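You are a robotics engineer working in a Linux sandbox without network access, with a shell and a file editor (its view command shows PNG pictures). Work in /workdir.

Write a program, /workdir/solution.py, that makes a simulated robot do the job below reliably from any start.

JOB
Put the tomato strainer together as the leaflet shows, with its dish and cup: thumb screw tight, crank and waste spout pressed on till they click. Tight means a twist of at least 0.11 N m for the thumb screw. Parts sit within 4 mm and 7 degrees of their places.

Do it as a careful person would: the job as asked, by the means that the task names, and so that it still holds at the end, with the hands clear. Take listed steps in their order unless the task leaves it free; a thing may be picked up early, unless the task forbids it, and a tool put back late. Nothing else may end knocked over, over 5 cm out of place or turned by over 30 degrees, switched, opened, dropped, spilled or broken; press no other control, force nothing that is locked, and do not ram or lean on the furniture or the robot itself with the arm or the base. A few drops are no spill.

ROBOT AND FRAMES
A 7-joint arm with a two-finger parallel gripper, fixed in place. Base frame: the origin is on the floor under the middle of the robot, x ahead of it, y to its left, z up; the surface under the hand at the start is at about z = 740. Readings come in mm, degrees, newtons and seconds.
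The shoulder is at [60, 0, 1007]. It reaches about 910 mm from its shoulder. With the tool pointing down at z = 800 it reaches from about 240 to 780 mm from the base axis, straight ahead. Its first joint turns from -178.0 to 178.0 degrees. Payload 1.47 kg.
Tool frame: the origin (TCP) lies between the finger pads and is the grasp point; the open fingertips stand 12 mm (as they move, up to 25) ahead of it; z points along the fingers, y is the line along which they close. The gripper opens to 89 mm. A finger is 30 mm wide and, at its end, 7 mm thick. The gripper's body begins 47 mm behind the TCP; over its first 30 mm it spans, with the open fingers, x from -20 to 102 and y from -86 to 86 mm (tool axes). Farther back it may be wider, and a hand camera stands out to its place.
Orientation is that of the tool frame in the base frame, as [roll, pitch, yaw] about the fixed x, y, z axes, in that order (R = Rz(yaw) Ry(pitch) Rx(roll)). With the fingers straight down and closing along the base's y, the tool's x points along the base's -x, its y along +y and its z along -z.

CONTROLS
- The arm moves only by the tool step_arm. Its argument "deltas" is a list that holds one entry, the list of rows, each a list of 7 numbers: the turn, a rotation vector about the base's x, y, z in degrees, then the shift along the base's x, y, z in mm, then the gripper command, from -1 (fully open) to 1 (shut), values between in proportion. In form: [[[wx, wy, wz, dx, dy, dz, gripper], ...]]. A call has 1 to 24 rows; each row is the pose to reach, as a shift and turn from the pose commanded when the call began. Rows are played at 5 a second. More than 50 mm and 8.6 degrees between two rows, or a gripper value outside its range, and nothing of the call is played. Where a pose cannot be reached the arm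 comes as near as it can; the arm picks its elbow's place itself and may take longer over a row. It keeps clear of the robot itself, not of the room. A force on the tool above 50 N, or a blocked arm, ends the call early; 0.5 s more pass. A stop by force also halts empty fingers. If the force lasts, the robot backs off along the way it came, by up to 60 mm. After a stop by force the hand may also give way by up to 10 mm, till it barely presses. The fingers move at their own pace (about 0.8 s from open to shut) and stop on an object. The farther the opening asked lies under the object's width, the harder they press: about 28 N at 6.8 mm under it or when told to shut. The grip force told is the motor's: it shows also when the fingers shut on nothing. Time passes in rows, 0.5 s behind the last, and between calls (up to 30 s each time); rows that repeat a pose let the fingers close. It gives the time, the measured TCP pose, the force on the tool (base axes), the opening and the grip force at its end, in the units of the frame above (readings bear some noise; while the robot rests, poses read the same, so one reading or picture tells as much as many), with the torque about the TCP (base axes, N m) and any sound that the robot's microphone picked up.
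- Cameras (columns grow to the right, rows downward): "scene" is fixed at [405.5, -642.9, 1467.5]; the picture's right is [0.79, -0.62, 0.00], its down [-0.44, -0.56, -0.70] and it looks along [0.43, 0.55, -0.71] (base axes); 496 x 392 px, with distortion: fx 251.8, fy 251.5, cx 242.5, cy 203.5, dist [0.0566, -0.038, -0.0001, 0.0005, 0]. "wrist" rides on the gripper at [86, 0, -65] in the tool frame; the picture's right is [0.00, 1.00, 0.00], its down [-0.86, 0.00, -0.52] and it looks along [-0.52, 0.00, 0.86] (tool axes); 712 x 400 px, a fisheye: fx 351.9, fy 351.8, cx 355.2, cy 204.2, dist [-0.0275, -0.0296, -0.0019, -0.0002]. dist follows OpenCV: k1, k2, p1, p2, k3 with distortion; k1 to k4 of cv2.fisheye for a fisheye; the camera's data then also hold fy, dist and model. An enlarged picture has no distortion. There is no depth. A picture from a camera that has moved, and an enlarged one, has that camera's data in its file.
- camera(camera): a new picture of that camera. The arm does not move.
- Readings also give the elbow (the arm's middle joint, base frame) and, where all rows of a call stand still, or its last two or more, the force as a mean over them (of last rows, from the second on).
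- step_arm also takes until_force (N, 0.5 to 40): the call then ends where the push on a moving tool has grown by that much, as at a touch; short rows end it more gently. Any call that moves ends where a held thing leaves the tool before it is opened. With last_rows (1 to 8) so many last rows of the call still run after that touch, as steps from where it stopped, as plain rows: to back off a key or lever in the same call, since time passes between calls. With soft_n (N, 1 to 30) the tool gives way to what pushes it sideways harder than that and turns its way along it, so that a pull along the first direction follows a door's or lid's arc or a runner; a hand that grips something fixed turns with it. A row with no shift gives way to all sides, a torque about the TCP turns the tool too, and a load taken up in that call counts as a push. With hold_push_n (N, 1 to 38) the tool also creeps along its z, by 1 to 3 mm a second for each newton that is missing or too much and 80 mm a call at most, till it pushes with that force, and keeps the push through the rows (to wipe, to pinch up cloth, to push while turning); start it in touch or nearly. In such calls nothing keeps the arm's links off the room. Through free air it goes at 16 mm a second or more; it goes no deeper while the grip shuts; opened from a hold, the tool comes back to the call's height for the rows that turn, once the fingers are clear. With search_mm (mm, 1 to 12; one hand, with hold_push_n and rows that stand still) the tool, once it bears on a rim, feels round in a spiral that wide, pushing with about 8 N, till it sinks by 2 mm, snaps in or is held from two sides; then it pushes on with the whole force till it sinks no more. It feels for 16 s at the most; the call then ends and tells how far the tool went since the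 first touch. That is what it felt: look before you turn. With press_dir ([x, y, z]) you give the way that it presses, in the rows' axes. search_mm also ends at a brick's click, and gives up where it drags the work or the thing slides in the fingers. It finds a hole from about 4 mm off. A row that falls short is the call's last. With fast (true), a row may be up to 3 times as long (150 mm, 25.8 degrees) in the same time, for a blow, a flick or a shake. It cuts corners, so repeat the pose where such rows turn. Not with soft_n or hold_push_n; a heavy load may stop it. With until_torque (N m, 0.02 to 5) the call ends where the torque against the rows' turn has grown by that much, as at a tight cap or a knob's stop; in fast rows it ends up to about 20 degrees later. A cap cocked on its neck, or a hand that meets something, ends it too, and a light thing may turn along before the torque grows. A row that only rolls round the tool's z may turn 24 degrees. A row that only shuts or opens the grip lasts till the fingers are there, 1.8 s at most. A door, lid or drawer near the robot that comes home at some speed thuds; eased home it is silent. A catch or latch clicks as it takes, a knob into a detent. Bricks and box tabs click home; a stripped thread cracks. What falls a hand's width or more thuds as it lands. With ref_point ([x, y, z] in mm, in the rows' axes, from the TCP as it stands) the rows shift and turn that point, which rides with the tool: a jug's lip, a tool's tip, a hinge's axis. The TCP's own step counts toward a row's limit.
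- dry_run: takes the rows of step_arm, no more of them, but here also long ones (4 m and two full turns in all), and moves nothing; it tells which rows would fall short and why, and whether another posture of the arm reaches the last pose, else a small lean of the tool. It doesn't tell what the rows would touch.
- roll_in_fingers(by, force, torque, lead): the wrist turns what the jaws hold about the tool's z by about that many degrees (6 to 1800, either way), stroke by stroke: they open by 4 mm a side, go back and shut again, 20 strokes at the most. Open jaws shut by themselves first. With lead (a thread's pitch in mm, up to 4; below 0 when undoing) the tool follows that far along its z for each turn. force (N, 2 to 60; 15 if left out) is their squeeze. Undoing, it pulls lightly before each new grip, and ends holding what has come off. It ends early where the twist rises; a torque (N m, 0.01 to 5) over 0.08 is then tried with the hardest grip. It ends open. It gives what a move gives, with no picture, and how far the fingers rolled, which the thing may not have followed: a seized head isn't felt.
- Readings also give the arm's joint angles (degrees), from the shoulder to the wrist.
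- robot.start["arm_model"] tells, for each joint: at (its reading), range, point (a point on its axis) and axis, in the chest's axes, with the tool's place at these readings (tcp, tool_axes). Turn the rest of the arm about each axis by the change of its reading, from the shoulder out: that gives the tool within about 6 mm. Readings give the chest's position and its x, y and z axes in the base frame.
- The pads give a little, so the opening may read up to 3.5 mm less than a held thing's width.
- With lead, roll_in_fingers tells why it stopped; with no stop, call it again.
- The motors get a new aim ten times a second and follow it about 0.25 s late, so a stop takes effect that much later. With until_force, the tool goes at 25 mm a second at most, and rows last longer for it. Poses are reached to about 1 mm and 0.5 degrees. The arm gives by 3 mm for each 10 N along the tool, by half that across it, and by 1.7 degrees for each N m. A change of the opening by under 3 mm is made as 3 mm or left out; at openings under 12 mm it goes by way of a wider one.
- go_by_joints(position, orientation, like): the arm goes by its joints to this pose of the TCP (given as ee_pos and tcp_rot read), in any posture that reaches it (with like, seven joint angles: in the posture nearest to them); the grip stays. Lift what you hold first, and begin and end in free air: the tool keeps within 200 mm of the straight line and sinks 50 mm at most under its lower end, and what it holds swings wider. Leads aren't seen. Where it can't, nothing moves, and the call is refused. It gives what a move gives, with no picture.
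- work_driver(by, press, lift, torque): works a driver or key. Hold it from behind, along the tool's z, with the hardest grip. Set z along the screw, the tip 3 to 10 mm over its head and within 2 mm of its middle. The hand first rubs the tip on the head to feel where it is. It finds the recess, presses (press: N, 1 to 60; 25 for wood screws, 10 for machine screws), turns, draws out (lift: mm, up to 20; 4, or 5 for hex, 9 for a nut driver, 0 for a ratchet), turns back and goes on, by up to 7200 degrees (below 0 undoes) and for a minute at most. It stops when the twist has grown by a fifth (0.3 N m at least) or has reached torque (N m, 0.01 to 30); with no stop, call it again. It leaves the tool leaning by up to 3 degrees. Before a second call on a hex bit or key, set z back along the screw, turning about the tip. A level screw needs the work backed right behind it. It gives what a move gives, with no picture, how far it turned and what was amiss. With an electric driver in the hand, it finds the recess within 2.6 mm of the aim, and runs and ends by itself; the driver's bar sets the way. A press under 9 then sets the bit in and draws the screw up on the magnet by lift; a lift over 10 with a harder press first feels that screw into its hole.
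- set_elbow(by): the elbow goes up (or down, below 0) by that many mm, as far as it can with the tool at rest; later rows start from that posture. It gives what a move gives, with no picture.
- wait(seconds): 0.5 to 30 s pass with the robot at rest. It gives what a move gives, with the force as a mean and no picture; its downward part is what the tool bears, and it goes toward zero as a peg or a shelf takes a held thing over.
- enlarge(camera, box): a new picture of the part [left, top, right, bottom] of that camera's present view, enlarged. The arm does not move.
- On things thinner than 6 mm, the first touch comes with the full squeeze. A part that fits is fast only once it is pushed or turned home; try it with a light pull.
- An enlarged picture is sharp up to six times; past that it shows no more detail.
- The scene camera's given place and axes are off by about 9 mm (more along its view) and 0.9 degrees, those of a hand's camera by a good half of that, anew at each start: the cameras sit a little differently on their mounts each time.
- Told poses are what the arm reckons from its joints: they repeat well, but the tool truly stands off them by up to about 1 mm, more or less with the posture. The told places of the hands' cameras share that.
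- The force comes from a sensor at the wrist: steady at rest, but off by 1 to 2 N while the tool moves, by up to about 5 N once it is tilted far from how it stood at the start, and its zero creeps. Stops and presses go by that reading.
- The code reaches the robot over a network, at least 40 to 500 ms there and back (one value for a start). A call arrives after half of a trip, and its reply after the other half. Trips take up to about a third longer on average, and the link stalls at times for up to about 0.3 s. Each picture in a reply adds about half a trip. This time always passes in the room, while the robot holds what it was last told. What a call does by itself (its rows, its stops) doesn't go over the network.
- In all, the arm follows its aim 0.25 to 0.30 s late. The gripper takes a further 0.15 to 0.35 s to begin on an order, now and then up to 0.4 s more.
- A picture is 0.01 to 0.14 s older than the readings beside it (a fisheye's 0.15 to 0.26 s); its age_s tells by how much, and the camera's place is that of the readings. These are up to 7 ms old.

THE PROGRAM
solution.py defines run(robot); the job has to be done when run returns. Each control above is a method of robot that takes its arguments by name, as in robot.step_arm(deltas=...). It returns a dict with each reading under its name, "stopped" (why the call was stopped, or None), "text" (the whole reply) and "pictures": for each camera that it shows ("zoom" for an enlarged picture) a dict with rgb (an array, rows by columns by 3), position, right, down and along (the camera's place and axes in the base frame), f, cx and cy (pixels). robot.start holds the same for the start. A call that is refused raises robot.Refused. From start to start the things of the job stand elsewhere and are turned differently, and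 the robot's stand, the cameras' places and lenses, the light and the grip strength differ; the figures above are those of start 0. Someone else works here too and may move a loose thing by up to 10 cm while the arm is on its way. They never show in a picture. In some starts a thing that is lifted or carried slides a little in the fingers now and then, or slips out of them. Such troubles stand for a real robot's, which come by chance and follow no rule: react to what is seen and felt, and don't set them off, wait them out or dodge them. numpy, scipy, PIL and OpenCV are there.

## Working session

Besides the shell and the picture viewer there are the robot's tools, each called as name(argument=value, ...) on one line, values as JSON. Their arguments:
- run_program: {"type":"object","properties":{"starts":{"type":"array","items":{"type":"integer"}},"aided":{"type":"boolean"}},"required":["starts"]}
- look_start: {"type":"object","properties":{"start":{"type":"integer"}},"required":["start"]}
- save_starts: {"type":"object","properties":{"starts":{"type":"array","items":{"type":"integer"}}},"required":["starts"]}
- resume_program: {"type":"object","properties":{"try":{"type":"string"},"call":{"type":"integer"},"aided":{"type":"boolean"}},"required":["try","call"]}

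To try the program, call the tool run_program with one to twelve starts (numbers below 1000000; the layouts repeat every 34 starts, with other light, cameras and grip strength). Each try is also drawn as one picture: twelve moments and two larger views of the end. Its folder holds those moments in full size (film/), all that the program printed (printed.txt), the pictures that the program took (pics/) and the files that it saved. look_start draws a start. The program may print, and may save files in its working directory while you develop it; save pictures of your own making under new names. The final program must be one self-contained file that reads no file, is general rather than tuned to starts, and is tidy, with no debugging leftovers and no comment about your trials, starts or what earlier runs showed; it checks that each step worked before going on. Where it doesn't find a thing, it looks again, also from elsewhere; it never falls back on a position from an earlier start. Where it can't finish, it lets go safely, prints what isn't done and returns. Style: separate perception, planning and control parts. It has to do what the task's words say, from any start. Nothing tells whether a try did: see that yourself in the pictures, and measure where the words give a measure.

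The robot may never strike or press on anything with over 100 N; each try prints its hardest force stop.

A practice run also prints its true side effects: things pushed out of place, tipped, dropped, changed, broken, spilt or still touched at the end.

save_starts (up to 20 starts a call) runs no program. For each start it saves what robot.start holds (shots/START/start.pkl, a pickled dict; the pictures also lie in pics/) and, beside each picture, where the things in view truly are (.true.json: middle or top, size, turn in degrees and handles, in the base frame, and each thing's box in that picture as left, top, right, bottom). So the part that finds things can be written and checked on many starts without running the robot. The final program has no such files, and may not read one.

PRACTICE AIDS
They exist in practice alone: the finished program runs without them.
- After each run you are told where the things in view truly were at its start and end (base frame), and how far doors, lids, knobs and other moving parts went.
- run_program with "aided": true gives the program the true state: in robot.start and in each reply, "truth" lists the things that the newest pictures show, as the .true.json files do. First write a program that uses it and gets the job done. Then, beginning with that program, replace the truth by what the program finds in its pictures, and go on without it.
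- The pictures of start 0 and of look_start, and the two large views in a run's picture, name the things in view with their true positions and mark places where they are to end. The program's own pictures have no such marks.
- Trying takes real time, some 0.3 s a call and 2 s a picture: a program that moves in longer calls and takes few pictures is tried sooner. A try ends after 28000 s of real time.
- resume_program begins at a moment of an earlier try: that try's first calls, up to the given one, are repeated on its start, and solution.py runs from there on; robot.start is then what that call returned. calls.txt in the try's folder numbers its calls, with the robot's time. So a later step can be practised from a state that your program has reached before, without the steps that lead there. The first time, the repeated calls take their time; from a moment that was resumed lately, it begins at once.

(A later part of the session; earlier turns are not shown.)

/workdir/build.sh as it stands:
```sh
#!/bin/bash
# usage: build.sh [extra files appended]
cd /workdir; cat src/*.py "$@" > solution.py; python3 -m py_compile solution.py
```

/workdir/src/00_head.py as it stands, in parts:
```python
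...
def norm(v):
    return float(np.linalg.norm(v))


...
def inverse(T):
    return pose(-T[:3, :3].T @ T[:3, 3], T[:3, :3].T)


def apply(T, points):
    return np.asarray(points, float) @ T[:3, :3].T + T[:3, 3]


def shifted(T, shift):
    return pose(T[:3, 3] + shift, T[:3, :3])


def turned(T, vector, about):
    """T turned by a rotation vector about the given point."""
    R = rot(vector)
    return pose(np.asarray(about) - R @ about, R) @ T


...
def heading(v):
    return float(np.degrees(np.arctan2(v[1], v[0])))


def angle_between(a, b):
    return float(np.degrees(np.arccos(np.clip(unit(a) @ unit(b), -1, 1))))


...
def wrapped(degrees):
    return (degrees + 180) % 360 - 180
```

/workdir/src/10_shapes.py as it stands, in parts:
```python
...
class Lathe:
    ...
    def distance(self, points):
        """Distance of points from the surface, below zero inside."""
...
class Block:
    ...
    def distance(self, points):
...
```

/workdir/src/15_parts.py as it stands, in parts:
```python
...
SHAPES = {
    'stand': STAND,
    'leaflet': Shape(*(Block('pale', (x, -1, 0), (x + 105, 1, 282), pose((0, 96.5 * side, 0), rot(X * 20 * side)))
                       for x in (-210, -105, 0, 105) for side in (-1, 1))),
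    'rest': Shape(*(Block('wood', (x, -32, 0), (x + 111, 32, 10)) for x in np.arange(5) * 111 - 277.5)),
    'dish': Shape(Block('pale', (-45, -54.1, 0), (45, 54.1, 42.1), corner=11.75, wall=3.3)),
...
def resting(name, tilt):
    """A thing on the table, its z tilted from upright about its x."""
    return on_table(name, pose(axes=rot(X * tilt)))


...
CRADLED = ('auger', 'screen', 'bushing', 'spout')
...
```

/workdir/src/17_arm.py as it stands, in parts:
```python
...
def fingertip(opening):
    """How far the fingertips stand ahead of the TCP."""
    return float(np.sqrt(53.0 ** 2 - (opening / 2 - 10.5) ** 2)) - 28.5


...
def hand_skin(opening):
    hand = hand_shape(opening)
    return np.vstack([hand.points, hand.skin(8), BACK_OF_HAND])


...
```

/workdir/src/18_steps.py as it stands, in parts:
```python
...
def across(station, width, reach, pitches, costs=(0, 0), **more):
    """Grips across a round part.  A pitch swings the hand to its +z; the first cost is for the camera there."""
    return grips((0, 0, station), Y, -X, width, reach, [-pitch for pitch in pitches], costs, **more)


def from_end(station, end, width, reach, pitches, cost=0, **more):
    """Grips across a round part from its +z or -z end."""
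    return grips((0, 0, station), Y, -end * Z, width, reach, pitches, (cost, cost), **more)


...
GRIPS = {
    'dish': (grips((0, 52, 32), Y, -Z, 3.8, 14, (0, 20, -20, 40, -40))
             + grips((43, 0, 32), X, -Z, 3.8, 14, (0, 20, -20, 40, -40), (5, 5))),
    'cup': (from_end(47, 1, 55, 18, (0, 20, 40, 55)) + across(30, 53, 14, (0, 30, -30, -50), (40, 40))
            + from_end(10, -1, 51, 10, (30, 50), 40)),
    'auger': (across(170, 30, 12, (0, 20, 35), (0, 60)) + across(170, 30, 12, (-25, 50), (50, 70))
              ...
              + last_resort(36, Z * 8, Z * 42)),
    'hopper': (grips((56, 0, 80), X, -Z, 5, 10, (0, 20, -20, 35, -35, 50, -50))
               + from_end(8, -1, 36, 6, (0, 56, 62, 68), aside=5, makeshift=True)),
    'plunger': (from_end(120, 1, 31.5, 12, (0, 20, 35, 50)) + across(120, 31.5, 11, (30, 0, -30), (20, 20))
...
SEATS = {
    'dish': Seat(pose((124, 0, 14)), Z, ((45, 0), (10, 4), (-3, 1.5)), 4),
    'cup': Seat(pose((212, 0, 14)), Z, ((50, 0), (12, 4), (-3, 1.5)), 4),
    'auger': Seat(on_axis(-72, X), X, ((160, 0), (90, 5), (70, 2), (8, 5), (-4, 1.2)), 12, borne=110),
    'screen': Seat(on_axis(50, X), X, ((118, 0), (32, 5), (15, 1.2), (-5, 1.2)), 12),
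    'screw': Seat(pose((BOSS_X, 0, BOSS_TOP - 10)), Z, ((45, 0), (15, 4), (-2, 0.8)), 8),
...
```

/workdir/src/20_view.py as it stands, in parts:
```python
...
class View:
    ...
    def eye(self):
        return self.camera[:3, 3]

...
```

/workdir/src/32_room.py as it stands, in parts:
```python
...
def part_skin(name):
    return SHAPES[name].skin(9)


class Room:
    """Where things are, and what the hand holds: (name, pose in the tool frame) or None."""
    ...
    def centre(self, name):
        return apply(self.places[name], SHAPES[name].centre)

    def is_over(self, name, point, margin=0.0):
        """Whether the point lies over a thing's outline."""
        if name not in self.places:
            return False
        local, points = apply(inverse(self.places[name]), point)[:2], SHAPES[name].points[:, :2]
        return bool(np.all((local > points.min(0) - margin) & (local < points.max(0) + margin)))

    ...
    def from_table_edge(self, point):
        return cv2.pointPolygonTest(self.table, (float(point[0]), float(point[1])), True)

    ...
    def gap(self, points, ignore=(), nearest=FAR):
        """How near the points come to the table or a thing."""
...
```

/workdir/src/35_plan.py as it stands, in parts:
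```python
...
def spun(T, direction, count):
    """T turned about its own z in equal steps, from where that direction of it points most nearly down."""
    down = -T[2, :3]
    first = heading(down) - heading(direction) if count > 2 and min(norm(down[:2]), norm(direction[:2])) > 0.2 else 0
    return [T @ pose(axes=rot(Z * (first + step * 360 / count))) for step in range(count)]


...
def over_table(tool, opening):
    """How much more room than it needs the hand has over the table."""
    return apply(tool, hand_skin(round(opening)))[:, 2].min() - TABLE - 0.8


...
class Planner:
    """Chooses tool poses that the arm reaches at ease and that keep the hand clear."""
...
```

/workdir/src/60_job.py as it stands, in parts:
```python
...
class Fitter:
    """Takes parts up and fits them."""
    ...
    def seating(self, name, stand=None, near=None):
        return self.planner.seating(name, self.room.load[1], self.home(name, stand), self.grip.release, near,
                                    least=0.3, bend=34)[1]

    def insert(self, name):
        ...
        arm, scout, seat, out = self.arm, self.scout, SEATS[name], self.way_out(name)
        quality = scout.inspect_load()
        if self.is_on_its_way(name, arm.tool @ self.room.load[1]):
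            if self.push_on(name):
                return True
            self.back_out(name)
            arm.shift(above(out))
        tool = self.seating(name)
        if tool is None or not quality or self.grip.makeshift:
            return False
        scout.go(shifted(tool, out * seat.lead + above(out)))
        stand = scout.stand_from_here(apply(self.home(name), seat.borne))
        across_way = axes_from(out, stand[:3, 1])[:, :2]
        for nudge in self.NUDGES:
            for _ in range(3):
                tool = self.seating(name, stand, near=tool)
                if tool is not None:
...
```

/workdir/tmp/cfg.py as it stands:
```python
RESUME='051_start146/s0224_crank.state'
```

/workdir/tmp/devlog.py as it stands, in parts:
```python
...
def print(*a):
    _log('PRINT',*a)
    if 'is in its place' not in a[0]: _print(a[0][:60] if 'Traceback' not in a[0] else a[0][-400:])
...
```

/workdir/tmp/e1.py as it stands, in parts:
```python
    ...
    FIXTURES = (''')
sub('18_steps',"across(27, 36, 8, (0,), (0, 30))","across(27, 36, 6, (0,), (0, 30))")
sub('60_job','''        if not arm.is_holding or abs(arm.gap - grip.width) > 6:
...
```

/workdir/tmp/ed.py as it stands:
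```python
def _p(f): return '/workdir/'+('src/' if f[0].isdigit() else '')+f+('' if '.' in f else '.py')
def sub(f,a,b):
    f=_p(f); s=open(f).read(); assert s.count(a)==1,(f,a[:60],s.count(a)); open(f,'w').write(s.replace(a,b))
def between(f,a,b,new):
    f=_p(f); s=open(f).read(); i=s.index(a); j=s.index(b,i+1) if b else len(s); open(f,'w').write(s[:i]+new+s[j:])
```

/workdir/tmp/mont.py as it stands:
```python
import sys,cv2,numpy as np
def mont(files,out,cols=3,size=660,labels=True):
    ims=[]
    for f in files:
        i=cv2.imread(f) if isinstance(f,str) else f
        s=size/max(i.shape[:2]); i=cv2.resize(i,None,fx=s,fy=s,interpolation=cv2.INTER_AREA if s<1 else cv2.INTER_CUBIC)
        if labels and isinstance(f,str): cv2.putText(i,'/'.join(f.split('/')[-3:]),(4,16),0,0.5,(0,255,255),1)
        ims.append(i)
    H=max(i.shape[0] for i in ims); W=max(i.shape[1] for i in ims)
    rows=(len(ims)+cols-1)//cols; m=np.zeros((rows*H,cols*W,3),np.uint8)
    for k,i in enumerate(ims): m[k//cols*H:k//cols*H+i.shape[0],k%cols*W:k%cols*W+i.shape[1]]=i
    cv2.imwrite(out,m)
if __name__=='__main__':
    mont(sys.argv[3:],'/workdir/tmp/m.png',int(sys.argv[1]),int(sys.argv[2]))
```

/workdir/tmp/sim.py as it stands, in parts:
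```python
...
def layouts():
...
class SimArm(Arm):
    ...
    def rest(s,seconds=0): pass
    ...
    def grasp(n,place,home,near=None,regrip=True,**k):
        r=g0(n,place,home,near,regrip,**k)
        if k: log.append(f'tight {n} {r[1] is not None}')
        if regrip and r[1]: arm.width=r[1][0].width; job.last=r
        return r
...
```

```bash
cd /workdir && awk '/STEP fit dish/,/STEP fit cup/' runs/054_start161/log.txt | cut -c1-230; echo; awk '/STEP fit dish/,/STEP fit cup/' runs/054_start192/log.txt | cut -c1-230;  echo; awk '/STEP fit dish/,/STEP fit cup/' runs/051_start137/log.txt | cut -c1-230
```

```text
[33 46s] STEP fit dish cpu 23
[33 46s]   grasp dish cost 10  #20 [ 621. -304.  782.] lean 0>0 face -17
[38 68s]    lying dish q=0.96 moved [ 0.7 -1.  -0.2] 0deg err [ 0.1 -0.5 -0.1] (true [634.0, -263.0, 761.0] 72.0/0)
[38 68s]   grasp dish cost 11  #20 [ 621. -305.  782.] lean 0>173 face -17
[42 76s]   took dish gap 2.8 25.7
[44 77s]    held dish q=0.70 gap 2.8 change [ 0.1 -0.2 -0.8 -0.6  0.3  0.3] err [ 0.4 -0.9  0.4] (true [634.0, -263.0, 791.0] 72.0/0)
[44 77s]    carry line [ 634. -264.] h29 > [ 634. -264.] h59 > [ 634. -204.] h94 > [620. 146.] h59
[49 87s]    stand from here [-0.   0.1  0.4]
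[52 90s]    held dish q=0.79 gap 2.8 change [ 1.  -0.8  6.7 -1.8 -0.8 -0.7] err [-0.2  0.2  1.5] (true [620.0, 146.0, 811.0] 90.0/1)
[55 97s]    held dish q=0.76 gap 2.8 change [ 0.2 -0.2 -0.6 -0.4 -0.1 -0.1] err [ 0.4 -0.1  1.1] (true [619.0, 146.0, 820.0] 89.0/2)
[56 101s]    step_arm stopped in row 18: force  [] F [-0.7  0.   0.9] gap 2.8
[56 101s]   push dish False short by 3.3 [618. 102. 801.] lean 3>80 face -1 F [-0.7  0.   0.9] gap 2.8 j [ -2.  30.  13. 105.  -4.  44.  13.]
[60 106s]    held dish q=0.75 gap 2.8 change [ 0.  -0.  -0.2 -0.1 -0.   0. ] err [ 0.6 -0.9  2. ] (true [619.0, 147.0, 819.0] 89.0/3)
[61 110s]    step_arm stopped in row 17: force  [] F [-0.1 -0.6  0. ] gap 2.8
[61 110s]   push dish False short by 3.2 [618. 102. 801.] lean 3>79 face -1 F [-0.1 -0.6  0. ] gap 2.8 j [ -2.  30.  12. 105.  -4.  44.  13.]
[65 114s]    held dish q=0.80 gap 2.8 change [ 0.   0.1  0.3  0.2 -0.1 -0. ] err [ 0.7 -0.1  1.8] (true [619.0, 147.0, 819.0] 89.0/3)
[66 119s]    step_arm stopped in row 17: force  [] F [-0.7 -0.4  0.5] gap 2.8
[66 119s]   push dish False short by 3.4 [619. 102. 801.] lean 3>77 face -1 F [-0.7 -0.4  0.5] gap 2.8 j [ -1.  30.  12. 105.  -4.  44.  13.]
[70 123s]    held dish q=0.77 gap 2.8 change [ 0.  -0.1 -0.1 -0.1 -0.   0. ] err [0.2 0.  1.3] (true [620.0, 146.0, 819.0] 89.0/3)
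[71 127s]    step_arm stopped in row 15: force  [] F [-0.6 -0.3  0.5] gap 2.8
[71 127s]   push dish False short by 8.6 [617. 102. 801.] lean 3>77 face -1 F [-0.6 -0.3  0.5] gap 2.8 j [ -1.  29.  12. 105.  -4.  45.  13.]
[75 131s]    held dish q=0.79 gap 2.8 change [ 0.   0.   0.2  0.1 -0.  -0. ] err [ 0.8 -0.5  1.4] (true [619.0, 147.0, 819.0] 89.0/3)
[76 136s]    step_arm stopped in row 18: force  [] F [-0.6  0.1 -0.3] gap 2.8
[76 136s]   push dish False short by 3.3 [618. 103. 801.] lean 3>77 face -1 F [-0.6  0.1 -0.3] gap 2.8 j [ -1.  30.  12. 105.  -4.  44.  13.]
[80 140s]    held dish q=0.76 gap 2.8 change [-0.  -0.  -0.1 -0.  -0.   0. ] err [ 0.6 -0.   0.9] (true [619.0, 146.0, 820.0] 89.0/3)
[81 145s]    step_arm stopped in row 18: force  [] F [ 0.  -0.4  0.2] gap 2.8
[81 145s]   push dish False short by 3.0 [618. 100. 801.] lean 3>77 face -1 F [ 0.  -0.4  0.2] gap 2.8 j [ -1.  30.  11. 105.  -4.  44.  13.]
[83 148s]   laying dish [ 526. -313.  787.] lean 3>45 face -31
[83 148s]    carry line [620. 145.] h58 > [ 589. -198.] h112 > [ 550. -275.] h40
[87 161s]    step_arm stopped in row 10: force  [] F [-0.3 -0.2  0.2] gap 2.8
[89 164s]   grasp dish cost 9  #20 [ 529. -312.  782.] lean 0>130 face -30
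[93 168s]    lying dish q=0.97 moved [-0.8 -0.1 -0.3] 1deg err [-0.3  0.  -0.2] (true [550.0, -275.0, 761.0] 59.0/0)
[93 168s]   grasp dish cost 11  #20 [ 528. -312.  782.] lean 0>160 face -31
[97 176s]   took dish gap 2.8 24.8
[99 177s]    held dish q=0.81 gap 2.8 change [ 0.3 -0.3  0.5 -0.1  0.2 -0.5] err [ 0.  -0.4  0.1] (true [550.0, -275.0, 791.0] 59.0/0)
[99 177s]    carry line [ 550. -275.] h29 > [ 589. -198.] h104 > [620. 146.] h59
[103 185s]    stand from here [ 0.1 -0.1  0.1]
[106 188s]    held dish q=0.82 gap 2.8 change [ 0.2 -0.   0.2  0.1 -0.1  0. ] err [ 0.5  0.2 -0.5] (true [619.0, 145.0, 821.0] 90.0/0)
[107 192s]    step_arm stopped in row 19: force  [] F [-0.9 -0.5  0.1] gap 2.8
[107 192s]   push dish True short by -0.9 [619. 103. 796.] lean 0>-142 face -0 F [-0.9 -0.5  0.1] gap 2.8 j [  4.  32.   8. 103.  -6.  46.  15.]
[111 197s]    seated dish q=0.95 offsets [-0.2  0.9  0.5] in stand [123.6   0.8  13.8] err [ 0.6 -0.5 -0.1] (true [620.0, 147.0, 775.0] 89.0/0)
[111 197s] PRINT The dish is in its place.
[111 197s] STEP fit cup cpu 42

[33 48s] STEP fit dish cpu 24
[33 48s]   grasp dish cost 9  #1 [ 696. -105.  782.] lean 0>0 face -6
[38 71s]    lying dish q=0.97 moved [ 0.4  1.  -0.2] 1deg err [ 0.1 -0.4 -0.2] (true [691.0, -155.0, 761.0] -7.0/0)
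[38 71s]   grasp dish cost 15  #1 [ 698. -104.  782.] lean 0>141 face -7
[42 80s]   took dish gap 2.8 25.4
[44 81s]    held dish q=0.86 gap 2.8 change [ 0.1  0.4  0.1  0.4 -0.4  0.1] err [ 0.2  0.5 -0.7] (true [690.0, -156.0, 791.0] -7.0/0)
[44 81s]    carry line [ 690. -155.] h28 > [620. 146.] h59
[47 86s]    stand from here [ 0.1 -0.1 -0.1]
[50 88s]    held dish q=0.88 gap 2.8 change [-0.3  0.3  0.4 -0.1  0.1 -0.1] err [ 0.4 -0.3 -0.8] (true [620.0, 146.0, 821.0] -90.0/1)
[51 92s]    step_arm stopped in row 18: force  [] F [-0.1  0.4  0.3] gap 2.8
[51 92s]   push dish False short by 3.6 [673. 145. 796.] lean 1>-113 face -90 F [-0.1  0.4  0.3] gap 2.8 j [21. 43. -9. 84.  7. 55. 99.]
[55 97s]    held dish q=0.88 gap 2.8 change [-0.1  0.   0.1 -0.1  0.  -0. ] err [-0.3  0.4 -0. ] (true [620.0, 145.0, 820.0] -90.0/1)
[56 102s]    step_arm stopped in row 19: force  [] F [0.2 0.2 0.1] gap 2.8
[56 102s]   push dish True short by -0.5 [673. 145. 796.] lean 1>-109 face -90 F [0.2 0.2 0.1] gap 2.8 j [21. 42. -9. 85.  7. 53. 99.]
[60 106s]    seated dish q=0.98 offsets [-0.6  0.8  0.5] in stand [123.7   0.8  13.4] err [-0.2 -0.4 -0.4] (true [621.0, 146.0, 775.0] -90.0/0)
[60 106s] PRINT The dish is in its place.
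[60 106s] STEP fit cup cpu 26

[34 52s] STEP fit dish cpu 17
[34 52s]   grasp dish cost 8  #20 [ 579. -340.  782.] lean 0>0 face 2
[39 72s]    lying dish q=0.98 moved [-0.1 -0.4  0.1] 0deg err [0.9 0.  0.1] (true [576.0, -297.0, 761.0] 93.0/0)
[39 72s]   grasp dish cost 8  #20 [ 579. -340.  782.] lean 0>-131 face 3
[43 80s]   took dish gap 2.8 25.2
[45 81s]    held dish q=0.83 gap 2.8 change [ 0.4 -0.  -0.2 -0.4 -0.6 -0.5] err [ 0.2 -0.1 -0. ] (true [576.0, -297.0, 791.0] 93.0/0)
[45 81s]    carry line [ 576. -297.] h29 > [ 570. -284.] h30 > [670.  45.] h59
[49 87s]    stand from here [0. 0. 0.]
[52 90s]    held dish q=0.67 gap 2.8 change [ 2.8  0.5  1.   0.3 -1.7  0.4] err [ 3.3 -1.4  9.9] (true [669.0, 46.0, 809.0] 90.0/1)
[53 96s]    step_arm stopped in row 13: force  [] F [0.  0.2 0.1] gap 2.8
[53 96s]   push dish False short by 12.4 [667.   3. 797.] lean 2>-1 face 0 F [0.  0.2 0.1] gap 2.8 j [-2. 35.  3. 96. -2. 46.  2.]
[57 101s]    held dish q=0.96 gap 2.8 change [-3.3 -0.8  9.2 -0.8  2.3 -0.3] err [ 0.6 -0.2  0.6] (true [667.0, 46.0, 809.0] 90.0/3)
[60 108s]    held dish q=0.96 gap 2.8 change [-0.   0.1  0.2  0.1  0.1  0.1] err [ 0.8 -0.4  0.6] (true [669.0, 46.0, 820.0] 90.0/1)
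[61 113s]    step_arm stopped in row 19: force  [] F [0.2 0.3 0.6] gap 2.8
[61 113s]   push dish True short by 0.6 [670.   2. 807.] lean 1>86 face -0 F [0.2 0.3 0.6] gap 2.8 j [-2. 37.  3. 92. -2. 51.  1.]
[65 117s]    seated dish q=0.99 offsets [-0.1  1.   0.2] in stand [124.9   0.4  13.9] err [ 0.4 -0.5  0.2] (true [670.0, 45.0, 775.0] 90.0/0)
[65 117s] PRINT The dish is in its place.
[65 117s] STEP fit cup cpu 26
```

```bash
cd /workdir && cat > tmp/h2.py <<'EOF'
from dev import *
sh=SHAPES['hopper']
T0=resting('hopper',59.5)
for st,w,reach,pitches,kw in ((10,48,10,(0,-12,-25),{}),(12,48,10,(0,-12,-25,-35),{}),(14,48,10,(0,-12,-25,-35),{}),(16,48,8,(-12,-25,-35),{}),(18,48,7,(-25,-35),{}),(20,48,6,(-25,-35),{})):
  for p in pitches:
    g=across(st,w,reach,(p,),**kw)[0]
    pts=apply(g.tool,hand_skin(48))
    d=sh.distance(np.eye(4),pts)
    # contact line on the collar
    zs=np.arange(15,26.7,0.5); res=[]
    for off in (0,-3):
        loc=apply(inverse(g.tool),np.array([[off,0,z] for z in zs]))
        res.append(((np.abs(loc[:,0])<15)&(loc[:,2]<fingertip(48))).sum()*0.5)
    Ts=[T@g.tool for T in spun(T0,g.approach,24)[:1]]
    print(st,reach,p,'min d %.1f'%d.min(),'contact',res,'table %.1f'%over_table(Ts[0],g.opening),'lean %.0f'%angle_between(Ts[0][:3,2],-Z))
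for g in from_end(8,-1,36,6,(56,62,68),aside=5)[:6:2]:
    pts=apply(g.tool,hand_skin(36)); d=sh.distance(np.eye(4),pts)
    zs=np.arange(0,15,0.5); res=[]
    for off in (0,-3,3):
        loc=apply(inverse(g.tool),np.array([[off,0,z] for z in zs]))
        res.append(((np.abs(loc[:,0])<15)&(loc[:,2]<fingertip(36))).sum()*0.5)
    Ts=[T@g.tool for T in spun(T0,g.approach,24)]
    Ts.sort(key=lambda T:T[2,2])
    print('old min d %.1f'%d.min(),res,'table %.1f'%over_table(Ts[0],g.opening),'lean %.0f'%angle_between(Ts[0][:3,2],-Z))
EOF
cd tmp; python3 h2.py; cat mc.py | head -40
```

```text
10 10 0 min d 0.0 contact [np.float64(10.0), np.float64(10.0)] table 6.5 lean 31
10 10 -12 min d -2.1 contact [np.float64(12.0), np.float64(12.0)] table 8.5 lean 42
10 10 -25 min d -1.2 contact [np.float64(12.0), np.float64(5.5)] table 10.5 lean 56
12 10 0 min d -0.6 contact [np.float64(12.0), np.float64(12.0)] table 7.5 lean 31
12 10 -12 min d -1.8 contact [np.float64(12.0), np.float64(12.0)] table 9.5 lean 42
12 10 -25 min d -1.9 contact [np.float64(12.0), np.float64(7.5)] table 11.5 lean 56
12 10 -35 min d -1.6 contact [np.float64(10.0), np.float64(5.5)] table 12.4 lean 66
14 10 0 min d -1.9 contact [np.float64(12.0), np.float64(12.0)] table 8.5 lean 31
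14 10 -12 min d -1.6 contact [np.float64(12.0), np.float64(12.0)] table 10.5 lean 42
14 10 -25 min d -2.0 contact [np.float64(12.0), np.float64(9.5)] table 12.5 lean 56
14 10 -35 min d -2.0 contact [np.float64(12.0), np.float64(7.5)] table 13.4 lean 66
16 8 -12 min d -2.0 contact [np.float64(12.0), np.float64(12.0)] table 13.3 lean 42
16 8 -25 min d -1.2 contact [np.float64(12.0), np.float64(8.0)] table 15.4 lean 56
16 8 -35 min d -1.9 contact [np.float64(11.5), np.float64(7.0)] table 16.3 lean 66
18 7 -25 min d -2.1 contact [np.float64(12.0), np.float64(8.0)] table 17.4 lean 56
18 7 -35 min d -1.8 contact [np.float64(12.0), np.float64(8.0)] table 18.3 lean 66
20 6 -25 min d -2.2 contact [np.float64(12.0), np.float64(8.0)] table 19.4 lean 56
20 6 -35 min d -2.0 contact [np.float64(12.0), np.float64(6.5)] table 20.2 lean 66
old min d -0.2 [np.float64(1.0), np.float64(5.5), np.float64(0.0)] table -51.7 lean 65
old min d 0.0 [np.float64(0.0), np.float64(1.0), np.float64(0.0)] table -36.3 lean 58
old min d 0.4 [np.float64(0.0), np.float64(0.0), np.float64(0.0)] table -19.6 lean 52
# share of placements near the stand with no grip, loose parts taken away: python3 mc.py name n seed
from sim import *
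L=layouts(); keys=[k for k in sorted(L)]
XR,YR=(-170,300),(-170,170)
def cases(name,n,seed):
    rng=np.random.default_rng(seed)
    while n:
        s=keys[rng.integers(len(keys))]; room=Room(); room.places={k:v.copy() for k,v in L[s][0].items()}; room.table=L[s][1]
        st=room.places['stand']
        for o in SEATS:
            if o==name: break
            room.places[o]=st@SEATS[o].home
        for o in list(SEATS)[list(SEATS).index(name):]:
            if o not in CRADLED: room.places.pop(o,None)
        T=turned(attitudes(name)[name in CRADLED],Z*rng.uniform(0,360),(0,0,0))
        c=apply(st,(rng.uniform(*XR),rng.uniform(*YR),0)); T=shifted(T,(c-apply(T,SHAPES[name].centre))*(1,1,0)); pts=apply(T,part_skin(name))
        b=SHAPES['stand'].solids[0]; low=pts[pts[:,2]<TABLE+13]
        g=b.distance(apply(inverse(st@b.place),low*(1,1,0)+Z*746)).min()
        if 2<g<40 and room.gap(pts,('table',))>2 and not room.is_over('rest',c,15) and not room.is_over('leaflet',c,20) and norm(c[:2])<880:
            n-=1; yield s,room,T
if __name__=='__main__':
    name=sys.argv[1]; exec(os.environ.get('PRE',''))
    bad=0; t=time.time()
    for s,room,T in cases(name,int(sys.argv[2]),int(sys.argv[3])):
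        room.places[name]=T; st=room.places['stand']
        c,r=Planner(room).grasp(name,T,st@SEATS[name].home)
        if r is None:
            bad+=1; print(name,'L',s,'in stand',apply(inverse(st),room.centre(name))[:2].round(),'dir',round(heading((inverse(st)@T)[:3,2 if abs(T[2,2])<.7 else 0])),'base',room.centre(name)[:2].round(),flush=True)
    print('BAD',name,bad,f'{time.time()-t:.0f}s')
```

```bash
cd /workdir && cat > tmp/h2.py <<'EOF'
from dev import *
sh=SHAPES['hopper']
T0=resting('hopper',59.5)
xs,zs_=np.meshgrid(np.linspace(-15,15,31),np.linspace(-30,0,31))
def pad(w): return np.c_[xs.ravel(),np.full(xs.size,w/2),zs_.ravel()+fingertip(w)]
for p in (0,-12,-25,-35,-50,-65,-90):
  best=[]
  for st in range(0,22,1):
    for reach in range(4,20):
      g=across(st,48,reach,(p,))[0]
      d=sh.distance(np.eye(4),apply(g.tool,pad(48))).min()
      zs=np.arange(15,26.7,0.5); res=[]
      for off in (0,-2.5,2.5):
        loc=apply(inverse(g.tool),np.array([[off,0,z] for z in zs]))
        res.append(((np.abs(loc[:,0])<15)&(loc[:,2]<fingertip(48))).sum()*0.5)
      T=spun(T0,g.approach,24)[0]@g.tool
      tb=over_table(T,g.opening)
      if d>-0.2 and tb>2.5: best.append((min(res),st,reach,round(d,1),round(tb,1),round(angle_between(T[:3,2],-Z))))
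  print(p,sorted(best)[::-1][:6])
EOF
cd tmp; python3 h2.py
```

```text
0 [(np.float64(11.0), 11, 15, np.float64(0.0), np.float64(2.7), 31), (np.float64(11.0), 11, 14, np.float64(0.0), np.float64(3.5), 31), (np.float64(11.0), 11, 13, np.float64(0.0), np.float64(4.4), 31), (np.float64(11.0), 11, 12, np.float64(0.0), np.float64(5.3), 31), (np.float64(11.0), 11, 11, np.float64(0.0), np.float64(6.1), 31), (np.float64(11.0), 11, 10, np.float64(0.0), np.float64(7.0), 31)]
-12 [(np.float64(11.0), 9, 15, np.float64(-0.0), np.float64(3.5), 42), (np.float64(11.0), 9, 14, np.float64(-0.2), np.float64(4.4), 42), (np.float64(11.0), 8, 12, np.float64(0.0), np.float64(5.7), 42), (np.float64(11.0), 8, 11, np.float64(-0.1), np.float64(6.6), 42), (np.float64(10.5), 9, 16, np.float64(0.0), np.float64(2.6), 42), (np.float64(10.5), 8, 13, np.float64(0.0), np.float64(4.8), 42)]
-25 [(np.float64(10.0), 5, 15, np.float64(-0.0), np.float64(3.2), 56), (np.float64(9.5), 5, 14, np.float64(-0.2), np.float64(4.2), 56), (np.float64(9.0), 4, 15, np.float64(0.0), np.float64(2.7), 56), (np.float64(8.5), 4, 14, np.float64(0.0), np.float64(3.6), 56), (np.float64(7.5), 3, 14, np.float64(0.0), np.float64(3.1), 56), (np.float64(6.5), 4, 13, np.float64(0.0), np.float64(4.6), 56)]
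-35 [(np.float64(6.0), 4, 16, np.float64(0.0), np.float64(2.7), 66), (np.float64(5.0), 4, 15, np.float64(0.0), np.float64(3.6), 66), (np.float64(4.0), 3, 15, np.float64(0.0), np.float64(3.1), 66), (np.float64(3.5), 4, 14, np.float64(0.0), np.float64(4.6), 66), (np.float64(3.0), 2, 15, np.float64(0.0), np.float64(2.6), 66), (np.float64(2.5), 3, 14, np.float64(0.0), np.float64(4.1), 66)]
-50 []
-65 []
-90 [(np.float64(12.0), 21, 19, np.float64(2.5670517876011732e+16), np.float64(1.3028772619144364e+16), 120), (np.float64(12.0), 21, 18, np.float64(2.431943798780058e+16), np.float64(1.2343047744452544e+16), 120), (np.float64(12.0), 21, 17, np.float64(2.2968358099589436e+16), np.float64(1.165732286976073e+16), 120), (np.float64(12.0), 21, 16, np.float64(2.1617278211378284e+16), np.float64(1.0971597995068912e+16), 120), (np.float64(12.0), 21, 15, np.float64(2.0266198323167132e+16), np.float64(1.0285873120377094e+16), 120), (np.float64(12.0), 21, 14, np.float64(1.8915118434955988e+16), np.float64(9600148245685280.0), 120)]
```

```bash
cd /workdir/tmp && cat > mc3.py <<'EOF'
# parts in odd attitudes anywhere on the open table: which have no grip?  python3 mc3.py name tilt n seed
from sim import *
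L=layouts(); keys=[k for k in sorted(L)]
name,tilt,n,seed=sys.argv[1],float(sys.argv[2]),int(sys.argv[3]),int(sys.argv[4])
rng=np.random.default_rng(seed); out=[]
while len(out)<n:
    s=keys[rng.integers(len(keys))]; room=Room(); room.places={k:v.copy() for k,v in L[s][0].items()}; room.table=L[s][1]
    st=room.places['stand']; c0=room.centre(name)
    for o in SEATS:
        if o==name: break
        room.places[o]=st@SEATS[o].home
    room.places.pop(name)
    T=turned(resting(name,tilt),Z*rng.uniform(0,360),(0,0,0))
    c=c0+rng.normal(0,55,3); T=shifted(T,(c-apply(T,SHAPES[name].centre))*(1,1,0)); pts=apply(T,part_skin(name))
    if room.gap(pts,('table',))<2 or room.is_over('rest',c,15) or room.is_over('leaflet',c,20) or room.from_table_edge(c)<30: continue
    room.places[name]=T
    for o in SEATS:
        if o!=name and o in room.places and list(SEATS).index(o)>list(SEATS).index(name) and o not in CRADLED: room.places.pop(o)
    cost,r=Planner(room).grasp(name,T,st@SEATS[name].home)
    out.append((norm(c[:2]).round(),round(wrapped(heading(T[:3,2])-heading(c))),None if r is None else (GRIPS[name].index(r[0]),round(cost))))
out.sort(key=lambda o:o[0])
print(name,tilt,'no grip:',[(int(a),b) for a,b,c in out if c is None],'of',n)
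print(' makeshift:',[(int(a),b,c) for a,b,c in out if c and GRIPS[name][c[0]].makeshift])
EOF
export OMP_NUM_THREADS=1; (python3 mc3.py hopper 59.5 80 1 & python3 mc3.py hopper 180 40 1; wait)
python3 - <<'EOF'
from ed import *
sub('18_steps',"""               + from_end(8, -1, 36, 6, (0, 56, 62, 68), aside=5, makeshift=True)),""","""               + across(8, 48, 12, (0, -12), makeshift=True) + across(4.5, 48, 14, (-25,), makeshift=True)
               + from_end(8, -1, 36, 6, (0,), makeshift=True)),""")
EOF
(python3 mc3.py hopper 59.5 80 1 & python3 mc3.py hopper 180 40 1; wait)
```

```text
Traceback (most recent call last):
  File "/workdir/tmp/mc3.py", line 20, in <module>
    out.append((norm(c[:2]).round(),round(wrapped(heading(T[:3,2])-heading(c))),None if r is None else (GRIPS[name].index(r[0]),round(cost))))
                ^^^^^^^^^^^^^^^^^
AttributeError: 'float' object has no attribute 'round'
Traceback (most recent call last):
  File "/workdir/tmp/mc3.py", line 20, in <module>
    out.append((norm(c[:2]).round(),round(wrapped(heading(T[:3,2])-heading(c))),None if r is None else (GRIPS[name].index(r[0]),round(cost))))
                ^^^^^^^^^^^^^^^^^
AttributeError: 'float' object has no attribute 'round'
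Traceback (most recent call last):
  File "/workdir/tmp/mc3.py", line 20, in <module>
    out.append((norm(c[:2]).round(),round(wrapped(heading(T[:3,2])-heading(c))),None if r is None else (GRIPS[name].index(r[0]),round(cost))))
                ^^^^^^^^^^^^^^^^^
AttributeError: 'float' object has no attribute 'round'
Traceback (most recent call last):
  File "/workdir/tmp/mc3.py", line 20, in <module>
    out.append((norm(c[:2]).round(),round(wrapped(heading(T[:3,2])-heading(c))),None if r is None else (GRIPS[name].index(r[0]),round(cost))))
                ^^^^^^^^^^^^^^^^^
AttributeError: 'float' object has no attribute 'round'
```

```bash
cd /workdir/tmp && sed -i 's/norm(c\[:2\]).round()/round(norm(c[:2]))/' mc3.py; export OMP_NUM_THREADS=1; (python3 mc3.py hopper 59.5 80 1 & python3 mc3.py hopper 180 40 1; wait)
```

```text
hopper 180.0 no grip: [(847, 25), (922, -127), (931, 92), (939, 10), (949, 52), (983, 162)] of 40
 makeshift: [(696, -135, (36, 311)), (701, 36, (36, 311)), (719, -67, (36, 309)), (719, -108, (36, 310)), (720, -31, (36, 311)), (750, 13, (36, 314)), (755, -50, (36, 312)), (756, 44, (36, 315)), (767, -161, (36, 312)), (775, -126, (36, 310)), (780, -169, (36, 313)), (786, 169, (36, 316)), (797, -169, (36, 316)), (807, -44, (36, 317)), (812, 168, (36, 311)), (817, 36, (36, 312)), (822, -31, (36, 309)), (827, 42, (36, 310)), (828, -10, (36, 313)), (832, 153, (36, 316)), (842, 146, (36, 323)), (843, -6, (36, 322)), (852, 8, (36, 321)), (864, -81, (36, 326)), (868, -14, (36, 325)), (868, -32, (36, 310)), (871, 68, (36, 329)), (875, -61, (36, 316)), (879, -144, (36, 326)), (882, 63, (36, 320)), (887, 54, (36, 324)), (900, -53, (36, 322)), (902, 87, (36, 313)), (905, 164, (36, 326))]
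hopper 59.5 no grip: [(691, 8), (748, -12), (760, 20), (773, -8), (811, 3), (837, 33), (843, -6), (847, 25), (852, 8), (864, -81), (865, -62), (871, 68), (875, -61), (879, -63), (882, 63), (883, -8), (885, 64), (887, 54), (896, -70), (900, -53), (902, 87), (902, 36), (917, -72), (931, 92), (941, 37), (949, 52), (953, 0), (983, 162)] of 80
 makeshift: [(750, 13, (28, 292)), (767, 15, (28, 291)), (800, -35, (28, 289)), (806, -12, (28, 289)), (807, -44, (28, 290)), (817, 36, (28, 288)), (822, -31, (28, 288)), (827, 42, (28, 290)), (828, -10, (28, 288)), (830, 0, (28, 286)), (836, -22, (28, 287)), (856, -49, (30, 309)), (868, -14, (28, 285)), (868, -32, (28, 290)), (939, 10, (30, 304))]
```

```bash
cd /workdir/tmp && python3 - <<'EOF'
from ed import *
sub('18_steps',"(0, 20, -20, 35, -35, 50, -50))\n               + across(8","(0, 20, -20, 35, -35, 50, -50, 62, -62))\n               + across(8")
EOF
export OMP_NUM_THREADS=1; python3 mc3.py hopper 59.5 80 1; cat > h3.py <<'EOF'
from dev import *
sh=SHAPES['hopper']
for i,g in enumerate(GRIPS['hopper']):
    print(i,g.opening,round(g.cost),[round(sh.distance(np.eye(4),apply(g.tool,hand_skin(round(o)))).min(),1) for o in (g.opening,g.width)])
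EOF
python3 h3.py | head -40
```

```text
hopper 59.5 no grip: [(691, 8), (748, -12), (760, 20), (773, -8), (811, 3), (837, 33), (843, -6), (847, 25), (852, 8), (864, -81), (865, -62), (871, 68), (875, -61), (879, -63), (882, 63), (883, -8), (885, 64), (887, 54), (896, -70), (900, -53), (902, 87), (902, 36), (917, -72), (931, 92), (941, 37), (949, 52), (953, 0), (983, 162)] of 80
 makeshift: [(750, 13, (36, 292)), (767, 15, (36, 291)), (800, -35, (36, 289)), (806, -12, (36, 289)), (807, -44, (36, 290)), (817, 36, (36, 288)), (822, -31, (36, 288)), (827, 42, (36, 290)), (828, -10, (36, 288)), (830, 0, (36, 286)), (836, -22, (36, 287)), (856, -49, (38, 309)), (868, -14, (36, 285)), (868, -32, (36, 290)), (939, 10, (38, 304))]
0 25 0 [np.float64(5.9), np.float64(-2.2)]
1 25 0 [np.float64(5.9), np.float64(-2.2)]
2 25 5 [np.float64(4.6), np.float64(-2.0)]
3 25 5 [np.float64(4.6), np.float64(-2.0)]
4 25 5 [np.float64(4.6), np.float64(-2.0)]
5 25 5 [np.float64(4.6), np.float64(-2.0)]
6 25 9 [np.float64(3.9), np.float64(-2.0)]
7 25 9 [np.float64(3.9), np.float64(-2.0)]
8 25 9 [np.float64(3.9), np.float64(-2.0)]
9 25 9 [np.float64(3.9), np.float64(-2.0)]
10 25 12 [np.float64(4.6), np.float64(-2.1)]
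11 25 12 [np.float64(4.6), np.float64(-2.1)]
12 25 12 [np.float64(4.6), np.float64(-2.1)]
13 25 12 [np.float64(4.6), np.float64(-2.1)]
14 25 16 [np.float64(0.5), np.float64(-1.9)]
15 25 16 [np.float64(0.5), np.float64(-1.9)]
16 25 16 [np.float64(0.5), np.float64(-1.9)]
17 25 16 [np.float64(0.5), np.float64(-1.9)]
18 14 55 [np.float64(1.9), np.float64(-2.2)]
19 14 55 [np.float64(1.9), np.float64(-2.2)]
20 14 60 [np.float64(-0.3), np.float64(-2.0)]
21 14 60 [np.float64(-0.3), np.float64(-2.0)]
22 14 60 [np.float64(-0.3), np.float64(-2.0)]
23 14 60 [np.float64(-0.3), np.float64(-2.0)]
24 14 64 [np.float64(-0.9), np.float64(-2.0)]
25 14 64 [np.float64(-0.9), np.float64(-2.0)]
26 14 64 [np.float64(-0.9), np.float64(-2.0)]
27 14 64 [np.float64(-0.9), np.float64(-2.0)]
28 14 68 [np.float64(0.6), np.float64(-2.1)]
29 14 68 [np.float64(0.6), np.float64(-2.1)]
30 14 68 [np.float64(0.6), np.float64(-2.1)]
31 14 68 [np.float64(0.6), np.float64(-2.1)]
32 14 70 [np.float64(-2.0), np.float64(-1.9)]
33 14 70 [np.float64(-2.0), np.float64(-1.9)]
34 14 70 [np.float64(-2.0), np.float64(-1.9)]
35 14 70 [np.float64(-2.0), np.float64(-1.9)]
36 68 0 [np.float64(9.5), np.float64(-0.1)]
37 68 0 [np.float64(9.5), np.float64(-0.1)]
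38 68 3 [np.float64(7.3), np.float64(-0.4)]
39 68 3 [np.float64(7.3), np.float64(-0.4)]
```

```bash
cd /workdir/tmp && python3 - <<'EOF'
from ed import *
sub('18_steps',"(0, 20, -20, 35, -35, 50, -50, 62, -62))\n               + across(8","(0, 20, -20, 35, -35, 50, -50))\n               + across(8")
EOF
cd ..; ls runs/054_start165/*.state | head -8; printf "RESUME='054_start165/s0175_hopper.state'\nSTOP_AFTER='bushing'\n" > tmp/cfg.py; ./build.sh tmp/cfg.py tmp/devlog.py
```

```text
runs/054_start165/s0033_dish.state
runs/054_start165/s0059_cup.state
runs/054_start165/s0082_auger.state
runs/054_start165/s0108_screen.state
runs/054_start165/s0132_screw.state
runs/054_start165/s0175_hopper.state
runs/054_start165/s0329_bushing.state
runs/054_start165/s0384_dish.state
```

resume_program(try="054_start165", call=190, aided=true)

```text
start 165: the program ran to its end; ended at 670 s after 90 calls; force stops 0; side effects: none; picture: runs/055_start165/film.png
truly, at the start (base frame, mm): pulp dish middle [554.0, -193.0, 761.0], turned -164.0 degrees; skins cup middle [682.0, -180.0, 766.0], turned 4.0 degrees; strainer auger middle [399.0, -23.0, 787.0], turned -83.0 degrees; strainer screen middle [425.0, -235.0, 786.0], turned -83.0 degrees; shaft bushing middle [380.0, 134.0, 786.0], turned -83.0 degrees; strainer hopper middle [581.0, 291.0, 784.0], turned -42.0 degrees; strainer plunger middle [341.0, 491.0, 804.0], turned 158.0 degrees; thumb screw middle [420.0, 235.0, 752.0], turned -10.0 degrees; strainer crank middle [429.0, 349.0, 751.0], turned -167.0 degrees; waste spout middle [441.0, -359.0, 786.0], turned -109.0 degrees; drying rest middle [411.0, -118.0, 763.0], turned -83.0 degrees
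truly, at the end (base frame, mm): pulp dish middle [570.0, 45.0, 775.0], turned -91.0 degrees; skins cup middle [570.0, -42.0, 780.0], turned 3.0 degrees; strainer auger middle [570.0, 128.0, 844.0], turned -1.0 degrees; strainer screen middle [570.0, 64.0, 844.0], turned 49.0 degrees; shaft bushing middle [570.0, 212.0, 844.0], turned 93.0 degrees; strainer hopper middle [575.0, 449.0, 777.0], turned -84.0 degrees; strainer plunger middle [341.0, 491.0, 804.0], turned 158.0 degrees; thumb screw middle [570.0, 107.0, 888.0], turned -56.0 degrees; strainer crank middle [429.0, 349.0, 751.0], turned -167.0 degrees; waste spout middle [440.0, -359.0, 786.0], turned -164.0 degrees; peg block middle [400.0, 472.0, 752.0], turned -90.0 degrees; drying rest middle [411.0, -118.0, 763.0], turned -83.0 degrees
Trouble with the hopper: the hopper is not where it was.
Trouble with the hopper: the arm was stopped on its way: sto
Trouble with the hopper: the hopper slipped out of the finge
```

```bash
cd /workdir && awk '/STEP clear_away hopper/,/STEP fit bushing/' runs/055_start165/log.txt | grep -v "lying.*q=0.[01]" | cut -c1-260
```

```text
[175 0s] STEP clear_away hopper cpu 0
[175 0s]   grasp hopper cost 6  #1 [556. 342. 834.] lean 0>0 face 26
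[179 510s] PRINT Trouble with the hopper: the hopper is not where it was.
[179 510s]  search hopper [580.1 292.  740. ] 0
[193 529s]    lying hopper q=0.79 moved [ 0.7 -0.4 -1.3] 0deg err [-1.7  0.6 -0.3] (true [642.0, 434.0, 777.0] -53.0/59)
[193 529s]    lying hopper q=0.80 moved [-0.2  0.4 -1.3] 0deg err [-1.7  0.6 -0.3] (true [642.0, 434.0, 777.0] -53.0/59)
[193 529s]    lying hopper q=0.80 moved [-0.2  0.4  0.1] 0deg err [-1.7  0.6 -0.3] (true [642.0, 434.0, 777.0] -53.0/59)
[193 529s]    lying hopper q=0.80 moved [-0.3  0.7  0.6] 1deg err [-1.7  0.6 -0.3] (true [642.0, 434.0, 777.0] -53.0/59)
[193 529s]    lying hopper q=0.80 moved [-0.2  0.4  0.1] 0deg err [-1.7  0.6 -0.3] (true [642.0, 434.0, 777.0] -53.0/59)
[193 529s]    anyhow hopper q=0.80 z [0.86, -0.05, 0.51] err [-1.7  0.6 -0.3] (true [642.0, 434.0, 777.0] -53.0/59)
[193 529s]    confirm hopper [601.8 437.1 755.5] True
[193 529s]   grasp hopper cost 289  #28 [604. 437. 768.] lean 31>-3 face -3
[198 547s]    lying hopper q=0.81 moved [ 0.1 -0.1 -0.3] 0deg err [-1.6  0.4 -0.6] (true [642.0, 434.0, 777.0] -53.0/59)
[198 547s]   grasp hopper cost 290  #28 [604. 437. 767.] lean 31>-3 face -3
[202 555s]   took hopper gap 47.6 28.0
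[204 556s]    held hopper q=0.91 gap 47.6 change [-0.1 -0.1 -0.5  0.  -0.2  0.1] err [-0.5  0.6 -0.6] (true [641.0, 434.0, 807.0] -53.0/60)
[204 556s]   laying hopper [544. 468. 769.] lean 31>-30 face -30
[204 556s]    carry line [640. 435.] h29 > [575. 450.] h40
[205 562s]    step_arm stopped in row 5: the held thing left the tool; the commanded pose is now the measured one [] F [ 0.  -0.5  0.4] gap 1.5
[205 562s] PRINT Trouble with the hopper: the arm was stopped on its way: stopped in row 5: the held thing left the tool; the commanded pose is now the measured one.
[207 564s] PRINT Trouble with the hopper: the hopper slipped out of the fingers.
[207 564s]  search hopper [542.9 468.5 795.4] 0
[222 584s]    lying hopper q=0.88 moved [ 1.   0.2 -1.6] 1deg err [-0.4 -0.3 -0.5] (true [606.0, 437.0, 777.0] -53.0/59)
[222 584s]    lying hopper q=0.88 moved [ 0.6 -0.  -1.6] 1deg err [-0.4 -0.3 -0.5] (true [606.0, 437.0, 777.0] -53.0/59)
[222 584s]    lying hopper q=0.88 moved [ 0.6 -0.  -0.3] 1deg err [-0.4 -0.3 -0.5] (true [606.0, 437.0, 777.0] -53.0/59)
[222 584s]    lying hopper q=0.87 moved [ 0.4  0.3 -0.8] 1deg err [-0.5 -0.3 -0.4] (true [606.0, 437.0, 777.0] -53.0/59)
[222 584s]    lying hopper q=0.88 moved [ 0.6 -0.  -0.3] 1deg err [-0.4 -0.3 -0.5] (true [606.0, 437.0, 777.0] -53.0/59)
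[222 584s]    anyhow hopper q=0.88 z [0.86, 0.03, 0.51] err [-0.4 -0.3 -0.5] (true [606.0, 437.0, 777.0] -53.0/59)
[222 584s]    confirm hopper [566.9 435.4 755.5] True
[222 584s]   grasp hopper cost 441  #28 [569. 436. 767.] lean 31>2 face 2
[227 599s]    lying hopper q=0.87 moved [-0.1 -0.  -0.6] 0deg err [-0.5 -0.3 -1.1] (true [606.0, 437.0, 777.0] -53.0/59)
[227 599s]   grasp hopper cost 441  #28 [569. 436. 767.] lean 31>2 face 2
[231 607s]   took hopper gap 47.6 27.8
[233 608s]    held hopper q=0.89 gap 47.6 change [ 0.2  0.  -0.3  0.  -0.2 -0.4] err [-0.7 -0.7  0.1] (true [606.0, 437.0, 806.0] -53.0/60)
[233 608s]   laying hopper [544. 468. 769.] lean 31>-30 face -31
[233 608s]    carry line [605. 436.] h28 > [575. 450.] h40
[236 621s]    step_arm stopped in row 15: force  [] F [-0.1 -0.2  1.3] gap 47.6
[240 626s]    lying hopper q=0.81 moved [-0.3 -0.4 -1.8] 1deg err [-0.2  0.3 -1.2] (true [575.0, 449.0, 777.0] -84.0/60)
[240 626s] STEP fit bushing cpu 28
```

```bash
cd /workdir && cat src/40_arm.py src/45_eyes.py
```

```text
# =============================================================================
# Control: the arm
# =============================================================================

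class Arm:
    """Moves the tool, and keeps the newest readings and what has been heard."""
    ROWS = 24

    def __init__(self, robot):
        self.robot, self.reading = robot, robot.start
        self.opening = FULL_OPENING
        self.heard = ''

    def note(self, reply):
        self.reading = reply
        self.heard += ' '.join(line for line in reply['text'].splitlines() if 'heard' in line)
        return reply['stopped']

    @property
    def tool(self):
        axes = Rotation.from_euler('xyz', self.reading['tcp_rot'], degrees=True).as_matrix()
        return pose(self.reading['ee_pos'], axes)

    @property
    def joints(self):
        return np.array(self.reading['joint angles'], float)

    @property
    def gap(self):
        return float(self.reading['finger_gap'])

    @property
    def force(self):
        return np.array(self.reading['ft_force'], float)

    @property
    def is_holding(self):
        return self.gap > 1.2 and self.reading['finger_force'] > 1.2

    @property
    def heard_click(self):
        return 'snap' in self.heard or 'click' in self.heard

    def rest(self, seconds=0.5):
        self.note(self.robot.wait(seconds=seconds))

    def follow(self, poses, **options):
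        """Goes through the poses, five a second.  Returns why it stopped early, or None."""
        command = float(np.clip(1 - 2 * self.opening / FULL_OPENING, -1, 1))
        before = self.force
        for first in range(0, len(poses), self.ROWS):
            if norm(self.force - before) > options.get('until_force', np.inf):
                return 'the push has grown'
            start = self.tool
            rows = [[*rotvec(T[:3, :3] @ start[:3, :3].T), *(T[:3, 3] - start[:3, 3]), command]
                    for T in poses[first:first + self.ROWS]]
            stopped = self.note(self.robot.step_arm(deltas=[np.round(rows, 4).tolist()], **options))
            if stopped:
                return stopped
        return None

    def move(self, *targets, stride=30.0, **options):
        return self.follow(path_through([self.tool, *targets], stride), **options)

    def shift(self, shift, stride=20.0, **options):
        return self.move(shifted(self.tool, shift), stride=stride, **options)

    def settle(self, *targets):
        """Goes to a near pose as exactly as the arm can, and comes to rest."""
        return self.follow(path_through([self.tool, *targets], 15) + [targets[-1]] * 2)

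    def swing(self, target, joints):
        return self.note(self.robot.go_by_joints(position=target[:3, 3].tolist(),
                                                 orientation=roll_pitch_yaw(target[:3, :3]), like=joints.tolist()))

    def grip(self, opening):
        self.opening = opening
        if self.follow([self.tool] * 3):
            self.follow([self.tool] * 3)

    def roll(self, degrees, torque, pitch):
        """Screws in what lies between the fingers.  Returns why it stopped, or None; it ends open."""
        stopped = self.note(self.robot.roll_in_fingers(by=degrees, force=15, torque=torque, lead=pitch))
        self.opening = max(self.gap, 36)
        return stopped


# =============================================================================
# Control: the hand's camera
# =============================================================================

class Eyes:
    """Takes pictures with the hand's camera."""
    FIELD = (75, 0), (635, 400)  # the part of the fisheye's picture that enlarges well

    def __init__(self, arm, room):
        self.arm, self.room = arm, room
        self.lens = arm.robot.start['pictures']['wrist']
        told = pose(self.lens['position'], axes_from(self.lens['along'], self.lens['right']))
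        self.told_mount = self.mount = inverse(arm.tool) @ told
        self.tone = None

    def lens_here(self):
        return View(self.lens, self.arm.tool, self.mount)

    def sees(self, points):
        pixels = self.lens_here().project(points)
        return np.all(pixels == np.clip(pixels, *self.FIELD), axis=1).mean() > 0.8

    def view(self, picture):
        axes = axes_from(picture['along'], picture['right']) @ self.told_mount[:3, :3].T
        tool = pose(self.arm.tool[:3, 3], axes)
        return View(picture, tool, self.mount, [(hand_shape(self.arm.gap), tool)])

    def tell_colours(self, views):
        for view in views:
            view.colours = colour_map(view, self.tone, view.covers[0][0])
        return views

    def wide(self):
        self.arm.rest()
        return self.view(self.arm.robot.camera(camera='wrist')['pictures']['wrist'])

    def close(self, name, points, margin=14.0):
        """An enlarged picture of some points of a thing, with a margin (mm) round them."""
        self.arm.rest()
        lens = self.lens_here()
        pixels = np.clip(lens.project(points), *self.FIELD)
        half = np.maximum(np.ptp(pixels, axis=0) / 2 + margin * lens.scale_at(points.mean(0)), 60)
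        middle = (pixels.min(0) + pixels.max(0)) / 2
        box = np.clip([middle - half, middle + half], *self.FIELD).round().astype(int).ravel().tolist()
        view = self.view(self.arm.robot.enlarge(camera='wrist', box=box)['pictures']['zoom'])
        things = {other: T for other, T in self.room.places.items() if other in SEATS or other == 'stand'}
        if self.room.load:
            things[self.room.load[0]] = view.tool @ self.room.load[1]
        sample = points[::len(points) // 150 + 1]
        view.covers += [(SHAPES[other], T) for other, T in things.items()
                        if other != name and SHAPES[other].hides(T, sample, view.eye).any()]
        return view
```

```bash
cd /workdir/tmp && python3 - <<'EOF'
from ed import *
sub('40_arm',"""if 'heard' in line)
        return reply['stopped']""","""if 'heard' in line)
        if 'left the tool' in (reply['stopped'] or ''):
            self.rest()  # till the empty fingers have closed
        return reply['stopped']""")
EOF
cd ..; ./build.sh tmp/devlog.py; cp -r src src_bak34
```

```text
(no output)
```

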